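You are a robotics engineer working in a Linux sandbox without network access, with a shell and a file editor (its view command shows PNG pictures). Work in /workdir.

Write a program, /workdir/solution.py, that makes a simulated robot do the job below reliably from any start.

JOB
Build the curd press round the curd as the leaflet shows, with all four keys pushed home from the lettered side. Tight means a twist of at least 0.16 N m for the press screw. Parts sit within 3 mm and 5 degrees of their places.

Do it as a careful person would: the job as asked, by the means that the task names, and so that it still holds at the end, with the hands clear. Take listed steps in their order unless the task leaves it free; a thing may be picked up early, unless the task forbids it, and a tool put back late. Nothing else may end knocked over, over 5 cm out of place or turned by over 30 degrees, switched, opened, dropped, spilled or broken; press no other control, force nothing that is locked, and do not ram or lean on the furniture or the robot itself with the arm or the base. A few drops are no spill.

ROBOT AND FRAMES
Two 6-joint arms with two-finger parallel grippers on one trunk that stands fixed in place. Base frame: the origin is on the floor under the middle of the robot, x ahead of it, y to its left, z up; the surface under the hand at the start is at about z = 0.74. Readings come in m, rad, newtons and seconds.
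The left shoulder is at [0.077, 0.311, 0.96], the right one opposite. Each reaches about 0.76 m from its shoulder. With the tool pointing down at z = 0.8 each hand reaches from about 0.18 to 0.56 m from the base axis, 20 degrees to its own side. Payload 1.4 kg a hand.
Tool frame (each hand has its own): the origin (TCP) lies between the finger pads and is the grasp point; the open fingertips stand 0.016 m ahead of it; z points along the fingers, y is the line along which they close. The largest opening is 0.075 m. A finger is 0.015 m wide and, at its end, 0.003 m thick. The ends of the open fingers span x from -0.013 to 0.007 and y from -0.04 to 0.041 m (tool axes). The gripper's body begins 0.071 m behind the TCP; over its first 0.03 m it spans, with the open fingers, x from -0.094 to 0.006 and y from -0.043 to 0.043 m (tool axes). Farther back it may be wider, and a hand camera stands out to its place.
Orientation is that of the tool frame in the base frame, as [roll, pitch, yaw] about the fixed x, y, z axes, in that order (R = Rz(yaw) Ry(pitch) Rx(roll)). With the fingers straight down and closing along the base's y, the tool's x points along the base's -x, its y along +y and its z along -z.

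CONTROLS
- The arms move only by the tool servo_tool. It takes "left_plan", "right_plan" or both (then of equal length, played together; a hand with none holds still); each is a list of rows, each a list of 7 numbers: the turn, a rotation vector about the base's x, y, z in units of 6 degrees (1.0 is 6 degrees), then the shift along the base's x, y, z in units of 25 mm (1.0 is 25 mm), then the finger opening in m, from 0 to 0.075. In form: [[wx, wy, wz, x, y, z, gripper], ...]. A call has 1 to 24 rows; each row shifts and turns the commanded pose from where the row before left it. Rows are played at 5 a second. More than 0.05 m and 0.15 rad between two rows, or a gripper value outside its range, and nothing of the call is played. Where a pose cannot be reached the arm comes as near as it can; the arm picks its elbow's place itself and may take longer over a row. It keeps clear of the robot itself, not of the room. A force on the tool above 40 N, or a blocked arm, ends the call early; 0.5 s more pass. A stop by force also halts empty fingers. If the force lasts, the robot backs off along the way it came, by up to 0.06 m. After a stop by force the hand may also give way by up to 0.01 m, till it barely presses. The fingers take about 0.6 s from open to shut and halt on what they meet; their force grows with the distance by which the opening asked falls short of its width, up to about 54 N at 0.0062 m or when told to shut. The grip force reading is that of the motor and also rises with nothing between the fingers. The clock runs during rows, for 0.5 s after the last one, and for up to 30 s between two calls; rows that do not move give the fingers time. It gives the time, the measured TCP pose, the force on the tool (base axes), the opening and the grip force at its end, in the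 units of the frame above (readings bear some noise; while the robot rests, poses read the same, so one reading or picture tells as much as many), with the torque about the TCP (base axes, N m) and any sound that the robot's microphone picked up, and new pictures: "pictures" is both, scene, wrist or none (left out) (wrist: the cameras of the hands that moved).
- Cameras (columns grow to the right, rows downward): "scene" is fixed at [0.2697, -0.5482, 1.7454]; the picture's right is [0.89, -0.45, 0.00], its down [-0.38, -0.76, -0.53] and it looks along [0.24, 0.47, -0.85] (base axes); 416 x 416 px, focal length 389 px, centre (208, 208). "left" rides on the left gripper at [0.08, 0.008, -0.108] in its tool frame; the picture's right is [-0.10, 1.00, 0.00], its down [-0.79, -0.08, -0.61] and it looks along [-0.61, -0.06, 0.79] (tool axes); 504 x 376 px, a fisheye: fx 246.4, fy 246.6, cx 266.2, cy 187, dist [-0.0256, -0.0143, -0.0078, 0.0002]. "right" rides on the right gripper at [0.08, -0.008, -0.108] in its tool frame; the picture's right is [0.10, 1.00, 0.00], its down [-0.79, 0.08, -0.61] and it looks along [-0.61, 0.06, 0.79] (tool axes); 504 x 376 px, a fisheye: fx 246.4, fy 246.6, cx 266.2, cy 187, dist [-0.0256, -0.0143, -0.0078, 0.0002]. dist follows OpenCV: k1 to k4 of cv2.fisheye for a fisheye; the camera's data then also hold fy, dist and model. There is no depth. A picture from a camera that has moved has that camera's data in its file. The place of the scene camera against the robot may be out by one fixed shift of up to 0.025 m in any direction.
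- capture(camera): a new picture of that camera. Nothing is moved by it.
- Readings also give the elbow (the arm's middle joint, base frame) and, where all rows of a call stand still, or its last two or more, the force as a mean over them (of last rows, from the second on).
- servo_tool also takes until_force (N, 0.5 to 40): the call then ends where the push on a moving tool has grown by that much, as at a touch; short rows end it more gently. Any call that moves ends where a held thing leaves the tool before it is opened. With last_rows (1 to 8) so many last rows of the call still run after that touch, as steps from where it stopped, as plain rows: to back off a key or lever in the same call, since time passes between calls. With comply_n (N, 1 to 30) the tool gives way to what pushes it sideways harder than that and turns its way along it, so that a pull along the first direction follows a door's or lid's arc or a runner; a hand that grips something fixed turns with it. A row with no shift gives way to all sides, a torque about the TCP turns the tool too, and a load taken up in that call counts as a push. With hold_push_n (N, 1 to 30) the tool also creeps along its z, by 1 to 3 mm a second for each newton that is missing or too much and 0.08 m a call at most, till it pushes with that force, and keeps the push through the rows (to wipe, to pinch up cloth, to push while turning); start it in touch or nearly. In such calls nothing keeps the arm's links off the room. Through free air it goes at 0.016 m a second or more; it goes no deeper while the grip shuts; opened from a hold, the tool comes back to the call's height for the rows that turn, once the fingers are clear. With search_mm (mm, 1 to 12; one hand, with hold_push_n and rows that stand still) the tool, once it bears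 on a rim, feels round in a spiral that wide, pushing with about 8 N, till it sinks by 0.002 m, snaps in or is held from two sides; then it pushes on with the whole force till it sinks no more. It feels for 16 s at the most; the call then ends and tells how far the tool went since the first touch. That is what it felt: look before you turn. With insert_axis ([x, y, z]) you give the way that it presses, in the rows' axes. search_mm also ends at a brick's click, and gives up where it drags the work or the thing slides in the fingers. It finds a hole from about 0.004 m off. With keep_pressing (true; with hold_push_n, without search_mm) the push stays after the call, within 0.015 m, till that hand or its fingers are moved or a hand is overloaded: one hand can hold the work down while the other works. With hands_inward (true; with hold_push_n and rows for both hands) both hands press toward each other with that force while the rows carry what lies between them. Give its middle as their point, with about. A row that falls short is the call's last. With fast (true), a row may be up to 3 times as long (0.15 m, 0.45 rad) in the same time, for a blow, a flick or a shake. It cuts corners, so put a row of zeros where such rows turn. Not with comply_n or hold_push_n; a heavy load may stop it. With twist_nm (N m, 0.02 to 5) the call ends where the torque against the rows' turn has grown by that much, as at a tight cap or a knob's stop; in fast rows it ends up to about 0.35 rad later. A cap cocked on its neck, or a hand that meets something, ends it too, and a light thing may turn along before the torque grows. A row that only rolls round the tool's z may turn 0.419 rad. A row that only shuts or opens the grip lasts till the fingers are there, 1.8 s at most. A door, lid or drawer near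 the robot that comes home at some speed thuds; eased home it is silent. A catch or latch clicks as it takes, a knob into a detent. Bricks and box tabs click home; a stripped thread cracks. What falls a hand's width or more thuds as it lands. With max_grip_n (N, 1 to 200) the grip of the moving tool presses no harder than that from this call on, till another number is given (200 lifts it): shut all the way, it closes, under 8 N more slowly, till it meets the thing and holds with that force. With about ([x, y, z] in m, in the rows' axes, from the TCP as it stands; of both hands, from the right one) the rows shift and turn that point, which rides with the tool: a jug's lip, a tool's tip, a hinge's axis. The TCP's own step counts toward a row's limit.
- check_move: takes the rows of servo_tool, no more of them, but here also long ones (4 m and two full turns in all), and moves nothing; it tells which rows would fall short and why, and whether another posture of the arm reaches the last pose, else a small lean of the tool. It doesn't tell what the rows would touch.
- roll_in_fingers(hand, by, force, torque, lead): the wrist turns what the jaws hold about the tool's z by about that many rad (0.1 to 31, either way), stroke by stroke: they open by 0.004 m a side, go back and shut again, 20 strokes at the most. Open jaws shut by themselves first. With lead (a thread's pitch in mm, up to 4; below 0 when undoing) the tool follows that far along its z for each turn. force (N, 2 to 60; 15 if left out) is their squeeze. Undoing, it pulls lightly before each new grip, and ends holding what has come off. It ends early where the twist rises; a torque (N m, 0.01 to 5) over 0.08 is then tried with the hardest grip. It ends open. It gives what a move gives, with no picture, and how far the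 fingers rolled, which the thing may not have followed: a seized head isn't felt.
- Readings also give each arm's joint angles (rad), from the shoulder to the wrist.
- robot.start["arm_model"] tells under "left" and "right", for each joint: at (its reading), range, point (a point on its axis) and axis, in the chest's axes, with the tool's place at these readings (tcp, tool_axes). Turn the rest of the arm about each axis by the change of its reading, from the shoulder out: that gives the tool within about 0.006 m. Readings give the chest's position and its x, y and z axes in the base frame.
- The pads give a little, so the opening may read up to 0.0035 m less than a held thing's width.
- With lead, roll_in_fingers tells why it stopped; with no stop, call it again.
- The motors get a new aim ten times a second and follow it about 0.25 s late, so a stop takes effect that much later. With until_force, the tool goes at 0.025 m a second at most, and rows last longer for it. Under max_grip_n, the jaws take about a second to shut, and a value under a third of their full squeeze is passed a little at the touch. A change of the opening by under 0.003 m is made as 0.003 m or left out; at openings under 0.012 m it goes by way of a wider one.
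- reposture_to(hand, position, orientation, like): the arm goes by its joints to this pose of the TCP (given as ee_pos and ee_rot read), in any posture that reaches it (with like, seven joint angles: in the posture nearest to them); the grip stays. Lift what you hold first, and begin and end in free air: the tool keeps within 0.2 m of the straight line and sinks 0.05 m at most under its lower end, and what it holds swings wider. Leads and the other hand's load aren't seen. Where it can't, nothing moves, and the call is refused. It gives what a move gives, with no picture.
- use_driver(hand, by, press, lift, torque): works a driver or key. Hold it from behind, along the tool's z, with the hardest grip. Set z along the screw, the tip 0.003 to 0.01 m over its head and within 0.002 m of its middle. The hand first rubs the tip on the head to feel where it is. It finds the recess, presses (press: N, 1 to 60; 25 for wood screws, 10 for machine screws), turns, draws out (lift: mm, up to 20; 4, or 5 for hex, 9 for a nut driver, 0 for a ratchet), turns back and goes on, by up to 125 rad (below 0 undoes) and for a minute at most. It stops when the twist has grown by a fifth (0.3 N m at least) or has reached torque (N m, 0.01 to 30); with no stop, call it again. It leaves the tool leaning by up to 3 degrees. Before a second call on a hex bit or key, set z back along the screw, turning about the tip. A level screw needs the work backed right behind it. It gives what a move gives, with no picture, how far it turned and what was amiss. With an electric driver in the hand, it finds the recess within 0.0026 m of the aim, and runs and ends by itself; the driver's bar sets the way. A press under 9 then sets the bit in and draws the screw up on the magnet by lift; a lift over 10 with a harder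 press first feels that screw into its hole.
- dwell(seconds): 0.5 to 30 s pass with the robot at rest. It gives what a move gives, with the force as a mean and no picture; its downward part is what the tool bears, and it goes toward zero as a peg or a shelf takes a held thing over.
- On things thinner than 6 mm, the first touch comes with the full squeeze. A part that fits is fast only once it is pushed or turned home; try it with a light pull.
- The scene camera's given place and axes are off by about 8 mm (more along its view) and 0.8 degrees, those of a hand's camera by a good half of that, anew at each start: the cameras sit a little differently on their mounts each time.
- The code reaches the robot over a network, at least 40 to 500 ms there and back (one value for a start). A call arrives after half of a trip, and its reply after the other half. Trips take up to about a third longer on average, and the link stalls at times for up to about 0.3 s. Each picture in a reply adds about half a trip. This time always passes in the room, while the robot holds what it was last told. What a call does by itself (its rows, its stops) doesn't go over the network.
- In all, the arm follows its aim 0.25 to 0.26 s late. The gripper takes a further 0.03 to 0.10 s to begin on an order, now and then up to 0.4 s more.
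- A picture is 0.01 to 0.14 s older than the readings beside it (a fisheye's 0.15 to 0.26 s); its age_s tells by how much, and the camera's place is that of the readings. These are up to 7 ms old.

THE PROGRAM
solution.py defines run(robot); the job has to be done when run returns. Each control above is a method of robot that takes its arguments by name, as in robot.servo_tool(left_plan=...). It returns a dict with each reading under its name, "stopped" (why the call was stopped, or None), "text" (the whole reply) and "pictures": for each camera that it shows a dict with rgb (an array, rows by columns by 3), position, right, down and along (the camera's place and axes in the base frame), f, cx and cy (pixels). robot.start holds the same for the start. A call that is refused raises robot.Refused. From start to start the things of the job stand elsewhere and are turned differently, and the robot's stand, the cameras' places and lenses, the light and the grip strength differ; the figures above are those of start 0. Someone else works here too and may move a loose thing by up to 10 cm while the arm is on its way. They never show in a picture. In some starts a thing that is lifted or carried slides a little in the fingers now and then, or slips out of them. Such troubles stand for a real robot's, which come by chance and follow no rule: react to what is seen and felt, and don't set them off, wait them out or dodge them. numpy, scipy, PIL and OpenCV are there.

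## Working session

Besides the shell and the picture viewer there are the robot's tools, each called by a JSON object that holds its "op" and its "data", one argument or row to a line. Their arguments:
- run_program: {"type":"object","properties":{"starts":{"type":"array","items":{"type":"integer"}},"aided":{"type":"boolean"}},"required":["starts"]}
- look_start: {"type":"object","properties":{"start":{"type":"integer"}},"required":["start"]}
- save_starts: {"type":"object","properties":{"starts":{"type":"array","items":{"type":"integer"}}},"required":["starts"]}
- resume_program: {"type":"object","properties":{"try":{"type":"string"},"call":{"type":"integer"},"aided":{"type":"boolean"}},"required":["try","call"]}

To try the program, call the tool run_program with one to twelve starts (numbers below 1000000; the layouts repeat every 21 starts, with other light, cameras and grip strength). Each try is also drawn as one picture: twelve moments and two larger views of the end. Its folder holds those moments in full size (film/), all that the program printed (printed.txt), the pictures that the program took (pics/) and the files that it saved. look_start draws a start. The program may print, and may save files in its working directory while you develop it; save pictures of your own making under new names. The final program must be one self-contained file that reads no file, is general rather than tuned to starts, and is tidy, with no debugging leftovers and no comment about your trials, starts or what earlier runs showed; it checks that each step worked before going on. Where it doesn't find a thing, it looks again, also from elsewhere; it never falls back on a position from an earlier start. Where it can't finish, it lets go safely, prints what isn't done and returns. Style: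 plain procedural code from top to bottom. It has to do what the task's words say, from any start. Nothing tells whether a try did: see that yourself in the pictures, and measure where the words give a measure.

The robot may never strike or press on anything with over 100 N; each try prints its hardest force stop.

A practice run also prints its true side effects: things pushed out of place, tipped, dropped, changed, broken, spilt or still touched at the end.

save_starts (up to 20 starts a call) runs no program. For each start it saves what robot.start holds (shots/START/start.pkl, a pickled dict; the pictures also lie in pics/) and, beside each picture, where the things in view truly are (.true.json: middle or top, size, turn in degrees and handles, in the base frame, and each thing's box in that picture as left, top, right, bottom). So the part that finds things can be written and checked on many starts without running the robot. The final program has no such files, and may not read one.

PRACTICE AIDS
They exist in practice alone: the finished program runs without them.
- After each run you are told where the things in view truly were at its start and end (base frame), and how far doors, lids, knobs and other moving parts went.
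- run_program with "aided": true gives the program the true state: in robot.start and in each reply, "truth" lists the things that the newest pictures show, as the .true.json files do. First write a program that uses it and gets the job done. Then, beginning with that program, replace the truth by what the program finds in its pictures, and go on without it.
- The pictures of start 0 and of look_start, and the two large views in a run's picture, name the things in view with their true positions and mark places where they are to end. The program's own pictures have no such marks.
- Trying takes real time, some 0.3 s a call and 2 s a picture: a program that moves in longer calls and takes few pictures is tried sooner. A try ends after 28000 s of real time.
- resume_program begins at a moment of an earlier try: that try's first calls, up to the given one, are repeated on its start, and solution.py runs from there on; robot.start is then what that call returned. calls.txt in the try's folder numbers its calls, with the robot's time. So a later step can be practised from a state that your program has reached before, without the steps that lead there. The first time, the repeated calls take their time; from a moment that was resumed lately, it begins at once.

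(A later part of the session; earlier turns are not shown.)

{"op": "run_program", "data": {
  "starts": [20,61,63,64,65,66,67,68,69,70,71,72],
  "aided": false
}}

```text
start 20: the program ran to its end; ended at 1795 s after 784 calls; force stops 0; side effects: none; picture: runs/028_start20/film.png
truly, at the start (base frame, m): press base middle [0.436, -0.067, 0.762], turned -46.0 degrees; drain plate middle [0.468, 0.32, 0.755], turned -90.0 degrees; curd block middle [0.332, 0.363, 0.769], turned 126.0 degrees; grooved board middle [0.59, 0.3, 0.787], turned -90.0 degrees; end board middle [0.59, 0.145, 0.781], turned -90.0 degrees; press upright middle [0.524, -0.345, 0.763], turned 101.0 degrees; grooved board middle [0.535, 0.3, 0.787], turned -90.0 degrees; end board middle [0.535, 0.145, 0.781], turned -90.0 degrees; press upright middle [0.472, -0.344, 0.763], turned 101.0 degrees; long key middle [0.399, -0.263, 0.758], turned -92.0 degrees; long key middle [0.398, -0.313, 0.758], turned -92.0 degrees; short key middle [0.373, -0.362, 0.758], turned -92.0 degrees; short key middle [0.372, -0.412, 0.758], turned -92.0 degrees; press follower middle [0.468, 0.195, 0.765], turned -90.0 degrees; thrust pad middle [0.352, 0.119, 0.759], turned -54.0 degrees; press beam middle [0.58, -0.383, 0.761], turned -92.0 degrees
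truly, at the end (base frame, m): press base middle [0.421, -0.014, 0.762], turned -15.0 degrees; grooved board middle [0.431, 0.023, 0.81], turned 165.0 degrees; end board middle [0.373, 0.0, 0.816], turned -105.0 degrees; press upright middle [0.325, 0.012, 0.841], turned -15.0 degrees; grooved board middle [0.412, -0.05, 0.81], turned -15.0 degrees; end board middle [0.47, -0.026, 0.816], turned -105.0 degrees; press upright middle [0.518, -0.039, 0.841], turned -15.0 degrees; long key middle [0.316, -0.019, 0.766], turned -15.0 degrees; long key middle [0.51, -0.071, 0.766], turned -15.0 degrees; short key middle [0.322, 0.002, 0.911], turned -17.0 degrees; short key middle [0.515, -0.049, 0.911], turned -15.0 degrees; press follower middle [0.422, -0.012, 0.848], turned 165.0 degrees; thrust pad middle [0.422, -0.013, 0.866], turned -70.0 degrees; press beam middle [0.421, -0.013, 0.896], turned -15.0 degrees; press screw middle [0.421, -0.013, 0.909], turned 121.0 degrees; frame parts board middle [0.468, -0.38, 0.755], turned -92.0 degrees
ba36 pl53 cu57 si52 si57 en78 en89 fo65 pa54 up72 up62 lo96 lo100 be67 sh85 sh91 sc195 sh16 calls 784 t 1795 real 4929

start 61: the program ran to its end; ended at 1815 s after 845 calls; force stops 0; side effects: none; picture: runs/028_start61/film.png
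truly, at the start (base frame, m): press base middle [0.441, -0.048, 0.762], turned 22.0 degrees; drain plate middle [0.423, 0.367, 0.755], turned -91.0 degrees; curd block middle [0.312, 0.438, 0.769], turned -53.0 degrees; grooved board middle [0.545, 0.346, 0.787], turned -91.0 degrees; end board middle [0.543, 0.191, 0.781], turned -91.0 degrees; press upright middle [0.482, -0.293, 0.763], turned 113.0 degrees; grooved board middle [0.49, 0.346, 0.787], turned -91.0 degrees; end board middle [0.488, 0.191, 0.781], turned -91.0 degrees; press upright middle [0.43, -0.3, 0.763], turned 113.0 degrees; long key middle [0.345, -0.232, 0.758], turned -82.0 degrees; long key middle [0.352, -0.282, 0.758], turned -82.0 degrees; short key middle [0.336, -0.335, 0.758], turned -82.0 degrees; short key middle [0.343, -0.384, 0.758], turned -82.0 degrees; press follower middle [0.413, 0.275, 0.765], turned 4.0 degrees; thrust pad middle [0.309, 0.14, 0.759], turned -77.0 degrees; press beam middle [0.543, -0.321, 0.761], turned -82.0 degrees
truly, at the end (base frame, m): press base middle [0.418, -0.008, 0.762], turned -15.0 degrees; grooved board middle [0.428, 0.028, 0.81], turned 165.0 degrees; end board middle [0.37, 0.006, 0.816], turned -105.0 degrees; press upright middle [0.321, 0.018, 0.841], turned -15.0 degrees; grooved board middle [0.408, -0.045, 0.81], turned -15.0 degrees; end board middle [0.466, -0.021, 0.816], turned 75.0 degrees; press upright middle [0.514, -0.034, 0.841], turned -15.0 degrees; long key middle [0.313, -0.013, 0.766], turned -15.0 degrees; long key middle [0.506, -0.066, 0.766], turned -15.0 degrees; short key middle [0.511, -0.045, 0.911], turned -16.0 degrees; short key middle [0.319, 0.008, 0.911], turned -15.0 degrees; press follower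 middle [0.418, -0.007, 0.848], turned -15.0 degrees; thrust pad middle [0.418, -0.007, 0.866], turned 122.0 degrees; press beam middle [0.418, -0.008, 0.896], turned -15.0 degrees; press screw middle [0.418, -0.008, 0.909], turned 166.0 degrees; frame parts board middle [0.432, -0.336, 0.755], turned -82.0 degrees
ba41 pl54 cu45 si55 si57 en78 en71 fo52 pa146 up124 up80 lo104 lo93 be58 sh129 sh85 sc69 sh15 calls 845 t 1815 real 4954

start 63: the program ran to its end; ended at 1808 s after 802 calls; force stops 0; side effects: none; picture: runs/028_start63/film.png
truly, at the start (base frame, m): press base middle [0.459, -0.004, 0.762], turned -20.0 degrees; drain plate middle [0.423, 0.424, 0.755], turned -87.0 degrees; curd block middle [0.325, 0.465, 0.77], turned 42.0 degrees; grooved board middle [0.546, 0.411, 0.787], turned -87.0 degrees; end board middle [0.554, 0.256, 0.781], turned -87.0 degrees; press upright middle [0.484, -0.261, 0.763], turned 99.0 degrees; grooved board middle [0.491, 0.408, 0.787], turned -87.0 degrees; end board middle [0.5, 0.253, 0.781], turned -87.0 degrees; press upright middle [0.433, -0.254, 0.763], turned 99.0 degrees; long key middle [0.368, -0.167, 0.758], turned -97.0 degrees; long key middle [0.362, -0.217, 0.758], turned -97.0 degrees; short key middle [0.333, -0.263, 0.758], turned -97.0 degrees; short key middle [0.327, -0.313, 0.758], turned -97.0 degrees; press follower middle [0.406, 0.301, 0.765], turned -87.0 degrees; thrust pad middle [0.352, 0.25, 0.759], turned -32.0 degrees; press beam middle [0.552, -0.352, 0.761], turned 68.0 degrees
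truly, at the end (base frame, m): press base middle [0.426, -0.003, 0.762], turned -16.0 degrees; grooved board middle [0.436, 0.033, 0.81], turned 164.0 degrees; end board middle [0.377, 0.011, 0.816], turned -106.0 degrees; press upright middle [0.33, 0.024, 0.841], turned -16.0 degrees; grooved board middle [0.415, -0.039, 0.81], turned -16.0 degrees; end board middle [0.474, -0.016, 0.816], turned -106.0 degrees; press upright middle [0.522, -0.03, 0.841], turned -16.0 degrees; long key middle [0.321, -0.007, 0.766], turned -15.0 degrees; long key middle [0.513, -0.061, 0.766], turned -16.0 degrees; short key middle [0.327, 0.015, 0.911], turned -16.0 degrees; short key middle [0.519, -0.04, 0.911], turned -16.0 degrees; press follower middle [0.425, -0.002, 0.848], turned 164.0 degrees; thrust pad middle [0.425, -0.001, 0.866], turned 136.0 degrees; press beam middle [0.426, -0.003, 0.896], turned -16.0 degrees; press screw middle [0.426, -0.003, 0.909], turned 167.0 degrees; mould parts board middle [0.44, 0.34, 0.752], turned -87.0 degrees
ba38 pl56 cu43 si73 si59 en84 en100 fo59 pa75 up133 up74 lo97 lo91 be64 sh126 sh85 sc70 sh16 calls 802 t 1808 real 4715

start 64: the program ran to its end; ended at 1685 s after 829 calls; force stops 0; side effects: none; picture: runs/028_start64/film.png
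truly, at the start (base frame, m): press base middle [0.503, 0.082, 0.762], turned 44.0 degrees; drain plate middle [0.468, 0.47, 0.755], turned -90.0 degrees; curd block middle [0.345, 0.388, 0.77], turned 3.0 degrees; grooved board middle [0.59, 0.45, 0.787], turned -90.0 degrees; end board middle [0.59, 0.295, 0.781], turned -90.0 degrees; press upright middle [0.531, -0.231, 0.763], turned 89.0 degrees; grooved board middle [0.535, 0.45, 0.787], turned -90.0 degrees; end board middle [0.535, 0.295, 0.781], turned -90.0 degrees; press upright middle [0.48, -0.22, 0.763], turned 89.0 degrees; long key middle [0.425, -0.126, 0.758], turned -103.0 degrees; long key middle [0.414, -0.175, 0.758], turned -103.0 degrees; short key middle [0.38, -0.219, 0.758], turned -103.0 degrees; short key middle [0.369, -0.267, 0.758], turned -103.0 degrees; press follower middle [0.423, 0.271, 0.765], turned 3.0 degrees; thrust pad middle [0.642, 0.296, 0.749], turned 61.0 degrees; press beam middle [0.579, -0.279, 0.761], turned -103.0 degrees
truly, at the end (base frame, m): press base middle [0.42, -0.008, 0.762], turned -15.0 degrees; curd block middle [0.42, -0.007, 0.813], turned -15.0 degrees; grooved board middle [0.429, 0.029, 0.81], turned 165.0 degrees; end board middle [0.372, 0.006, 0.816], turned 76.0 degrees; press upright middle [0.323, 0.018, 0.841], turned -15.0 degrees; grooved board middle [0.411, -0.044, 0.81], turned -15.0 degrees; end board middle [0.468, -0.02, 0.816], turned 76.0 degrees; press upright middle [0.517, -0.033, 0.841], turned -15.0 degrees; long key middle [0.315, -0.013, 0.766], turned -15.0 degrees; long key middle [0.508, -0.065, 0.766], turned -15.0 degrees; short key middle [0.321, 0.007, 0.911], turned -14.0 degrees; short key middle [0.514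, -0.043, 0.911], turned -15.0 degrees; press follower middle [0.419, -0.006, 0.848], turned 165.0 degrees; thrust pad middle [0.42, -0.006, 0.866], turned 48.0 degrees; press beam middle [0.42, -0.008, 0.896], turned 165.0 degrees; press screw middle [0.42, -0.008, 0.909], turned 165.0 degrees
ba39 pl48 cu53 si57 si95 en80 en76 fo52 pa66 up123 up64 lo91 lo82 be65 sh82 sh76 sc63 sh19 calls 829 t 1685 real 4510

start 65: the program ran to its end; ended at 1742 s after 844 calls; force stops 0; side effects: none; picture: runs/028_start65/film.png
truly, at the start (base frame, m): press base middle [0.47, -0.054, 0.762], turned 27.0 degrees; drain plate middle [0.49, 0.343, 0.755], turned -95.0 degrees; curd block middle [0.366, 0.372, 0.77], turned 23.0 degrees; grooved board middle [0.61, 0.312, 0.787], turned -95.0 degrees; end board middle [0.596, 0.157, 0.781], turned -95.0 degrees; press upright middle [0.556, -0.371, 0.763], turned 98.0 degrees; grooved board middle [0.555, 0.317, 0.787], turned -95.0 degrees; end board middle [0.541, 0.162, 0.781], turned -95.0 degrees; press upright middle [0.504, -0.363, 0.763], turned 98.0 degrees; long key middle [0.443, -0.273, 0.758], turned -99.0 degrees; long key middle [0.435, -0.323, 0.758], turned -99.0 degrees; short key middle [0.404, -0.368, 0.758], turned -99.0 degrees; short key middle [0.396, -0.418, 0.758], turned -99.0 degrees; press follower middle [0.4, 0.127, 0.765], turned -25.0 degrees; thrust pad middle [0.634, 0.106, 0.749], turned 20.0 degrees; press beam middle [0.606, -0.416, 0.761], turned -99.0 degrees
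truly, at the end (base frame, m): press base middle [0.421, -0.017, 0.762], turned -14.0 degrees; curd block middle [0.42, -0.018, 0.813], turned -14.0 degrees; grooved board middle [0.43, 0.02, 0.81], turned 166.0 degrees; end board middle [0.373, -0.004, 0.816], turned -104.0 degrees; press upright middle [0.325, 0.007, 0.841], turned -14.0 degrees; grooved board middle [0.412, -0.053, 0.81], turned -14.0 degrees; end board middle [0.47, -0.028, 0.816], turned -104.0 degrees; press upright middle [0.518, -0.042, 0.841], turned -14.0 degrees; long key middle [0.317, -0.024, 0.766], turned -14.0 degrees; long key middle [0.51, -0.073, 0.766], turned -15.0 degrees; short key middle [0.322, -0.004, 0.911], turned -13.0 degrees; short key middle [0.516, -0.052, 0.911], turned -14.0 degrees; press follower middle [0.42, -0.015, 0.848], turned 166.0 degrees; thrust pad middle [0.421, -0.015, 0.866], turned 5.0 degrees; press beam middle [0.422, -0.017, 0.896], turned -14.0 degrees; press screw middle [0.422, -0.017, 0.909], turned 166.0 degrees
ba38 pl51 cu40 si55 si52 en63 en68 fo55 pa72 up140 up67 lo90 lo83 be66 sh84 sh84 sc116 sh20 calls 844 t 1742 real 4955

start 66: the program ran to its end; ended at 1853 s after 847 calls; force stops 0; side effects: none; picture: runs/028_start66/film.png
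truly, at the start (base frame, m): press base middle [0.533, 0.044, 0.762], turned 18.0 degrees; drain plate middle [0.468, 0.42, 0.755], turned -90.0 degrees; curd block middle [0.328, 0.397, 0.767], turned -85.0 degrees; grooved board middle [0.59, 0.4, 0.787], turned -90.0 degrees; end board middle [0.59, 0.245, 0.781], turned -90.0 degrees; press upright middle [0.551, -0.288, 0.763], turned 90.0 degrees; grooved board middle [0.535, 0.4, 0.787], turned -90.0 degrees; end board middle [0.535, 0.245, 0.781], turned -90.0 degrees; press upright middle [0.5, -0.282, 0.763], turned 90.0 degrees; long key middle [0.435, -0.194, 0.758], turned -97.0 degrees; long key middle [0.429, -0.243, 0.758], turned -97.0 degrees; short key middle [0.4, -0.29, 0.758], turned -97.0 degrees; short key middle [0.394, -0.34, 0.758], turned -97.0 degrees; press follower middle [0.451, 0.193, 0.765], turned 180.0 degrees; thrust pad middle [0.65, 0.291, 0.749], turned -91.0 degrees; press beam middle [0.603, -0.331, 0.761], turned -97.0 degrees
truly, at the end (base frame, m): press base middle [0.422, 0.014, 0.762], turned -20.0 degrees; grooved board middle [0.434, 0.049, 0.81], turned 160.0 degrees; end board middle [0.374, 0.032, 0.816], turned -110.0 degrees; press upright middle [0.328, 0.048, 0.841], turned -20.0 degrees; grooved board middle [0.409, -0.022, 0.81], turned -20.0 degrees; end board middle [0.468, -0.004, 0.816], turned -110.0 degrees; press upright middle [0.516, -0.02, 0.841], turned -20.0 degrees; long key middle [0.317, 0.017, 0.766], turned -20.0 degrees; long key middle [0.504, -0.051, 0.766], turned -20.0 degrees; short key middle [0.324, 0.037, 0.911], turned -19.0 degrees; short key middle [0.513, -0.03, 0.911], turned -19.0 degrees; press follower middle [0.422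, 0.014, 0.848], turned -20.0 degrees; thrust pad middle [0.423, 0.015, 0.866], turned -8.0 degrees; press beam middle [0.422, 0.014, 0.896], turned 160.0 degrees; press screw middle [0.422, 0.014, 0.909], turned 160.0 degrees; mould parts board middle [0.479, 0.335, 0.752], turned -90.0 degrees
ba45 pl55 cu56 si57 si51 en68 en117 fo64 pa117 up73 up73 lo106 lo85 be80 sh83 sh80 sc123 calls 847 t 1853 real 5084

start 67: the program ran to its end; ended at 2023 s after 816 calls; force stops 0; side effects: none; picture: runs/028_start67/film.png
truly, at the start (base frame, m): press base middle [0.512, -0.022, 0.762], turned -85.0 degrees; drain plate middle [0.469, 0.373, 0.755], turned 4.0 degrees; curd block middle [0.361, 0.361, 0.77], turned -95.0 degrees; grooved board middle [0.61, 0.352, 0.787], turned -89.0 degrees; end board middle [0.613, 0.197, 0.781], turned -89.0 degrees; press upright middle [0.546, -0.303, 0.763], turned 96.0 degrees; grooved board middle [0.555, 0.351, 0.787], turned -89.0 degrees; end board middle [0.558, 0.196, 0.781], turned -89.0 degrees; press upright middle [0.494, -0.301, 0.763], turned 96.0 degrees; long key middle [0.422, -0.219, 0.758], turned -92.0 degrees; long key middle [0.42, -0.269, 0.758], turned -92.0 degrees; short key middle [0.395, -0.318, 0.758], turned -92.0 degrees; short key middle [0.393, -0.368, 0.758], turned -92.0 degrees; press follower middle [0.492, 0.213, 0.765], turned -66.0 degrees; thrust pad middle [0.398, 0.168, 0.759], turned -49.0 degrees; press beam middle [0.601, -0.341, 0.761], turned -92.0 degrees
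truly, at the end (base frame, m): press base middle [0.415, 0.028, 0.762], turned -15.0 degrees; grooved board middle [0.424, 0.065, 0.81], turned 165.0 degrees; end board middle [0.367, 0.041, 0.816], turned -104.0 degrees; press upright middle [0.318, 0.053, 0.841], turned -15.0 degrees; grooved board middle [0.406, -0.008, 0.81], turned -15.0 degrees; end board middle [0.464, 0.016, 0.816], turned -104.0 degrees; press upright middle [0.512, 0.003, 0.841], turned -14.0 degrees; long key middle [0.31, 0.022, 0.766], turned -14.0 degrees; long key middle [0.504, -0.028, 0.766], turned -14.0 degrees; short key middle [0.316, 0.043, 0.911], turned -15.0 degrees; short key middle [0.509, -0.007, 0.911], turned -13.0 degrees; press follower middle [0.414, 0.029, 0.848], turned 166.0 degrees; thrust pad middle [0.414, 0.03, 0.866], turned 115.0 degrees; press beam middle [0.415, 0.028, 0.896], turned -15.0 degrees; press screw middle [0.415, 0.028, 0.909], turned 120.0 degrees; frame parts board middle [0.489, -0.337, 0.755], turned -92.0 degrees
ba44 pl61 cu59 si69 si60 en80 en94 fo67 pa70 up80 up79 lo103 lo91 be72 sh94 sh94 sc239 sh26 calls 816 t 2023 real 5267

start 68: the program ran to its end; ended at 1665 s after 817 calls; force stops 0; side effects: none; picture: runs/028_start68/film.png
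truly, at the start (base frame, m): press base middle [0.508, -0.048, 0.762], turned 14.0 degrees; drain plate middle [0.477, 0.316, 0.755], turned 73.0 degrees; curd block middle [0.385, 0.333, 0.77], turned -93.0 degrees; grooved board middle [0.592, 0.303, 0.787], turned -93.0 degrees; end board middle [0.584, 0.148, 0.781], turned -93.0 degrees; press upright middle [0.521, -0.325, 0.763], turned 89.0 degrees; grooved board middle [0.537, 0.306, 0.787], turned -93.0 degrees; end board middle [0.529, 0.151, 0.781], turned -93.0 degrees; press upright middle [0.47, -0.317, 0.763], turned 89.0 degrees; long key middle [0.408, -0.227, 0.758], turned -99.0 degrees; long key middle [0.4, -0.276, 0.758], turned -99.0 degrees; short key middle [0.37, -0.322, 0.758], turned -99.0 degrees; short key middle [0.362, -0.372, 0.758], turned -99.0 degrees; press follower middle [0.465, 0.113, 0.765], turned 89.0 degrees; thrust pad middle [0.369, 0.15, 0.759], turned 73.0 degrees; press beam middle [0.601, -0.441, 0.757], turned 81.0 degrees
truly, at the end (base frame, m): press base middle [0.417, -0.028, 0.762], turned -11.0 degrees; grooved board middle [0.424, 0.009, 0.81], turned 169.0 degrees; end board middle [0.368, -0.018, 0.816], turned -100.0 degrees; press upright middle [0.319, -0.01, 0.841], turned -11.0 degrees; grooved board middle [0.411, -0.065, 0.81], turned -11.0 degrees; end board middle [0.466, -0.037, 0.816], turned -100.0 degrees; press upright middle [0.516, -0.046, 0.841], turned -11.0 degrees; long key middle [0.313, -0.041, 0.766], turned -11.0 degrees; long key middle [0.51, -0.078, 0.766], turned -10.0 degrees; short key middle [0.317, -0.021, 0.911], turned -9.0 degrees; short key middle [0.514, -0.056, 0.911], turned -10.0 degrees; press follower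 middle [0.416, -0.027, 0.848], turned -11.0 degrees; thrust pad middle [0.417, -0.027, 0.866], turned -117.0 degrees; press beam middle [0.417, -0.028, 0.896], turned 170.0 degrees; press screw middle [0.417, -0.028, 0.909], turned 121.0 degrees; frame parts board middle [0.46, -0.353, 0.755], turned -99.0 degrees
ba30 pl85 cu46 si55 si50 en69 en80 fo57 pa56 up126 up65 lo89 lo84 be64 sh73 sh84 sc61 sh13 sh21 calls 817 t 1665 real 4774

start 69: the program ran to its end; ended at 1856 s after 797 calls; force stops 0; side effects: none; picture: runs/028_start69/film.png
truly, at the start (base frame, m): press base middle [0.572, -0.02, 0.762], turned 7.0 degrees; drain plate middle [0.481, 0.382, 0.755], turned 85.0 degrees; curd block middle [0.365, 0.367, 0.77], turned -144.0 degrees; grooved board middle [0.59, 0.3, 0.787], turned -90.0 degrees; end board middle [0.59, 0.145, 0.781], turned -90.0 degrees; press upright middle [0.551, -0.371, 0.763], turned 93.0 degrees; grooved board middle [0.535, 0.3, 0.787], turned -90.0 degrees; end board middle [0.535, 0.145, 0.781], turned -90.0 degrees; press upright middle [0.499, -0.366, 0.763], turned 93.0 degrees; long key middle [0.432, -0.28, 0.758], turned -96.0 degrees; long key middle [0.427, -0.329, 0.758], turned -96.0 degrees; short key middle [0.399, -0.377, 0.758], turned -96.0 degrees; short key middle [0.394, -0.427, 0.758], turned -96.0 degrees; press follower middle [0.438, 0.113, 0.765], turned -7.0 degrees; thrust pad middle [0.641, 0.167, 0.749], turned 90.0 degrees; press beam middle [0.604, -0.413, 0.761], turned -96.0 degrees
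truly, at the end (base frame, m): press base middle [0.415, -0.024, 0.762], turned -16.0 degrees; grooved board middle [0.426, 0.013, 0.81], turned 164.0 degrees; end board middle [0.367, -0.009, 0.816], turned -106.0 degrees; press upright middle [0.319, 0.004, 0.841], turned -16.0 degrees; grooved board middle [0.405, -0.059, 0.81], turned -16.0 degrees; end board middle [0.463, -0.036, 0.816], turned -106.0 degrees; press upright middle [0.511, -0.051, 0.841], turned -16.0 degrees; long key middle [0.31, -0.027, 0.766], turned -16.0 degrees; long key middle [0.503, -0.082, 0.766], turned -16.0 degrees; short key middle [0.317, -0.006, 0.911], turned -16.0 degrees; short key middle [0.508, -0.062, 0.911], turned -16.0 degrees; press follower middle [0.415, -0.022, 0.848], turned 164.0 degrees; thrust pad middle [0.416, -0.022, 0.866], turned -99.0 degrees; press beam middle [0.415, -0.024, 0.896], turned -16.0 degrees; press screw middle [0.415, -0.024, 0.909], turned 29.0 degrees; frame parts board middle [0.492, -0.401, 0.755], turned -96.0 degrees
ba36 pl63 cu49 si59 si53 en86 en73 fo71 pa178 up89 up73 lo104 lo104 be68 sh96 sh83 sc63 sh25 calls 797 t 1856 real 5046

start 70: the program ran to its end; ended at 1759 s after 845 calls; force stops 0; side effects: none; picture: runs/028_start70/film.png
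truly, at the start (base frame, m): press base middle [0.428, 0.044, 0.762], turned 32.0 degrees; drain plate middle [0.407, 0.459, 0.755], turned 25.0 degrees; curd block middle [0.303, 0.488, 0.77], turned 70.0 degrees; grooved board middle [0.542, 0.41, 0.787], turned -92.0 degrees; end board middle [0.536, 0.255, 0.781], turned -92.0 degrees; press upright middle [0.47, -0.233, 0.763], turned 101.0 degrees; grooved board middle [0.487, 0.412, 0.787], turned -92.0 degrees; end board middle [0.481, 0.257, 0.781], turned -92.0 degrees; press upright middle [0.418, -0.231, 0.763], turned 101.0 degrees; long key middle [0.347, -0.149, 0.758], turned -92.0 degrees; long key middle [0.345, -0.199, 0.758], turned -92.0 degrees; short key middle [0.32, -0.248, 0.758], turned -92.0 degrees; short key middle [0.317, -0.298, 0.758], turned -92.0 degrees; press follower middle [0.409, 0.263, 0.765], turned 164.0 degrees; thrust pad middle [0.582, 0.304, 0.749], turned 137.0 degrees; press beam middle [0.526, -0.272, 0.761], turned -92.0 degrees
truly, at the end (base frame, m): press base middle [0.42, 0.005, 0.762], turned -15.0 degrees; grooved board middle [0.429, 0.042, 0.81], turned 165.0 degrees; end board middle [0.371, 0.019, 0.816], turned 75.0 degrees; press upright middle [0.323, 0.031, 0.841], turned -15.0 degrees; grooved board middle [0.41, -0.031, 0.81], turned -15.0 degrees; end board middle [0.468, -0.007, 0.816], turned -105.0 degrees; press upright middle [0.516, -0.02, 0.841], turned -15.0 degrees; long key middle [0.315, 0.0, 0.766], turned -15.0 degrees; long key middle [0.508, -0.051, 0.766], turned -15.0 degrees; short key middle [0.32, 0.021, 0.911], turned -15.0 degrees; short key middle [0.514, -0.031, 0.911], turned -15.0 degrees; press follower middle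 [0.419, 0.007, 0.848], turned -15.0 degrees; thrust pad middle [0.42, 0.007, 0.866], turned 121.0 degrees; press beam middle [0.419, 0.005, 0.896], turned 165.0 degrees; press screw middle [0.419, 0.005, 0.909], turned 166.0 degrees; mould parts board middle [0.43, 0.349, 0.752], turned -92.0 degrees
ba46 pl54 cu51 si54 si48 en79 en80 fo56 pa56 up135 up78 lo94 lo126 be76 sh121 sh85 sc55 sh20 calls 845 t 1759 real 4834

start 71: the program ran to its end; ended at 1977 s after 838 calls; force stops 0; side effects: none; picture: runs/028_start71/film.png
truly, at the start (base frame, m): press base middle [0.451, -0.022, 0.762], turned -91.0 degrees; drain plate middle [0.416, 0.372, 0.755], turned -87.0 degrees; curd block middle [0.297, 0.419, 0.77], turned -75.0 degrees; grooved board middle [0.539, 0.359, 0.787], turned -87.0 degrees; end board middle [0.547, 0.204, 0.781], turned -87.0 degrees; press upright middle [0.504, -0.299, 0.763], turned 100.0 degrees; grooved board middle [0.484, 0.356, 0.787], turned -87.0 degrees; end board middle [0.492, 0.201, 0.781], turned -87.0 degrees; press upright middle [0.452, -0.3, 0.763], turned 100.0 degrees; long key middle [0.375, -0.223, 0.758], turned -89.0 degrees; long key middle [0.376, -0.273, 0.758], turned -89.0 degrees; short key middle [0.354, -0.324, 0.758], turned -89.0 degrees; short key middle [0.356, -0.374, 0.758], turned -89.0 degrees; press follower middle [0.423, 0.247, 0.765], turned -87.0 degrees; thrust pad middle [0.368, 0.202, 0.759], turned -3.0 degrees; press beam middle [0.562, -0.333, 0.761], turned -89.0 degrees
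truly, at the end (base frame, m): press base middle [0.419, 0.002, 0.762], turned -15.0 degrees; curd block middle [0.418, 0.002, 0.813], turned -15.0 degrees; grooved board middle [0.428, 0.039, 0.81], turned 165.0 degrees; end board middle [0.37, 0.016, 0.816], turned -105.0 degrees; press upright middle [0.322, 0.027, 0.841], turned -15.0 degrees; grooved board middle [0.409, -0.034, 0.81], turned -14.0 degrees; end board middle [0.467, -0.01, 0.816], turned 75.0 degrees; press upright middle [0.515, -0.023, 0.841], turned -15.0 degrees; long key middle [0.314, -0.004, 0.766], turned -14.0 degrees; long key middle [0.507, -0.055, 0.766], turned -15.0 degrees; short key middle [0.513, -0.033, 0.911], turned -14.0 degrees; short key middle [0.319, 0.017, 0.911], turned -14.0 degrees; press follower middle [0.418, 0.004, 0.848], turned 165.0 degrees; thrust pad middle [0.418, 0.004, 0.866], turned 162.0 degrees; press beam middle [0.419, 0.002, 0.896], turned -15.0 degrees; press screw middle [0.419, 0.002, 0.909], turned 167.0 degrees
ba42 pl76 cu48 si56 si60 en105 en96 fo61 pa103 up112 up74 lo100 lo104 be106 sh89 sh89 sc87 sh27 calls 838 t 1977 real 5298

start 72: the program ran to its end; ended at 1711 s after 800 calls; force stops 0; side effects: none; picture: runs/028_start72/film.png
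truly, at the start (base frame, m): press base middle [0.445, -0.009, 0.762], turned -11.0 degrees; drain plate middle [0.472, 0.41, 0.755], turned -114.0 degrees; curd block middle [0.344, 0.376, 0.77], turned -36.0 degrees; grooved board middle [0.59, 0.35, 0.787], turned -90.0 degrees; end board middle [0.59, 0.195, 0.781], turned -90.0 degrees; press upright middle [0.526, -0.317, 0.763], turned 101.0 degrees; grooved board middle [0.535, 0.35, 0.787], turned -90.0 degrees; end board middle [0.535, 0.195, 0.781], turned -90.0 degrees; press upright middle [0.474, -0.314, 0.763], turned 101.0 degrees; long key middle [0.404, -0.232, 0.758], turned -93.0 degrees; long key middle [0.401, -0.281, 0.758], turned -93.0 degrees; short key middle [0.376, -0.33, 0.758], turned -93.0 degrees; short key middle [0.373, -0.38, 0.758], turned -93.0 degrees; press follower middle [0.415, 0.239, 0.765], turned 79.0 degrees; thrust pad middle [0.505, 0.328, 0.759], turned -175.0 degrees; press beam middle [0.604, -0.444, 0.761], turned -96.0 degrees
truly, at the end (base frame, m): press base middle [0.413, 0.006, 0.762], turned -14.0 degrees; grooved board middle [0.422, 0.043, 0.81], turned 166.0 degrees; end board middle [0.365, 0.019, 0.816], turned -104.0 degrees; press upright middle [0.316, 0.031, 0.841], turned -15.0 degrees; grooved board middle [0.404, -0.03, 0.81], turned -15.0 degrees; end board middle [0.462, -0.007, 0.816], turned -104.0 degrees; press upright middle [0.51, -0.018, 0.841], turned -14.0 degrees; long key middle [0.309, 0.0, 0.766], turned -14.0 degrees; long key middle [0.502, -0.05, 0.766], turned -14.0 degrees; short key middle [0.314, 0.021, 0.911], turned -15.0 degrees; short key middle [0.507, -0.03, 0.911], turned -15.0 degrees; press follower middle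 [0.413, 0.007, 0.848], turned -14.0 degrees; thrust pad middle [0.414, 0.007, 0.866], turned -9.0 degrees; press beam middle [0.413, 0.006, 0.896], turned -15.0 degrees; press screw middle [0.413, 0.006, 0.909], turned 121.0 degrees; frame parts board middle [0.47, -0.35, 0.755], turned -93.0 degrees
ba45 pl52 cu42 si55 si52 en172 en87 fo55 pa72 up64 up74 lo91 lo88 be58 sh89 sh78 sc61 sh21 calls 800 t 1711 real 4623
```

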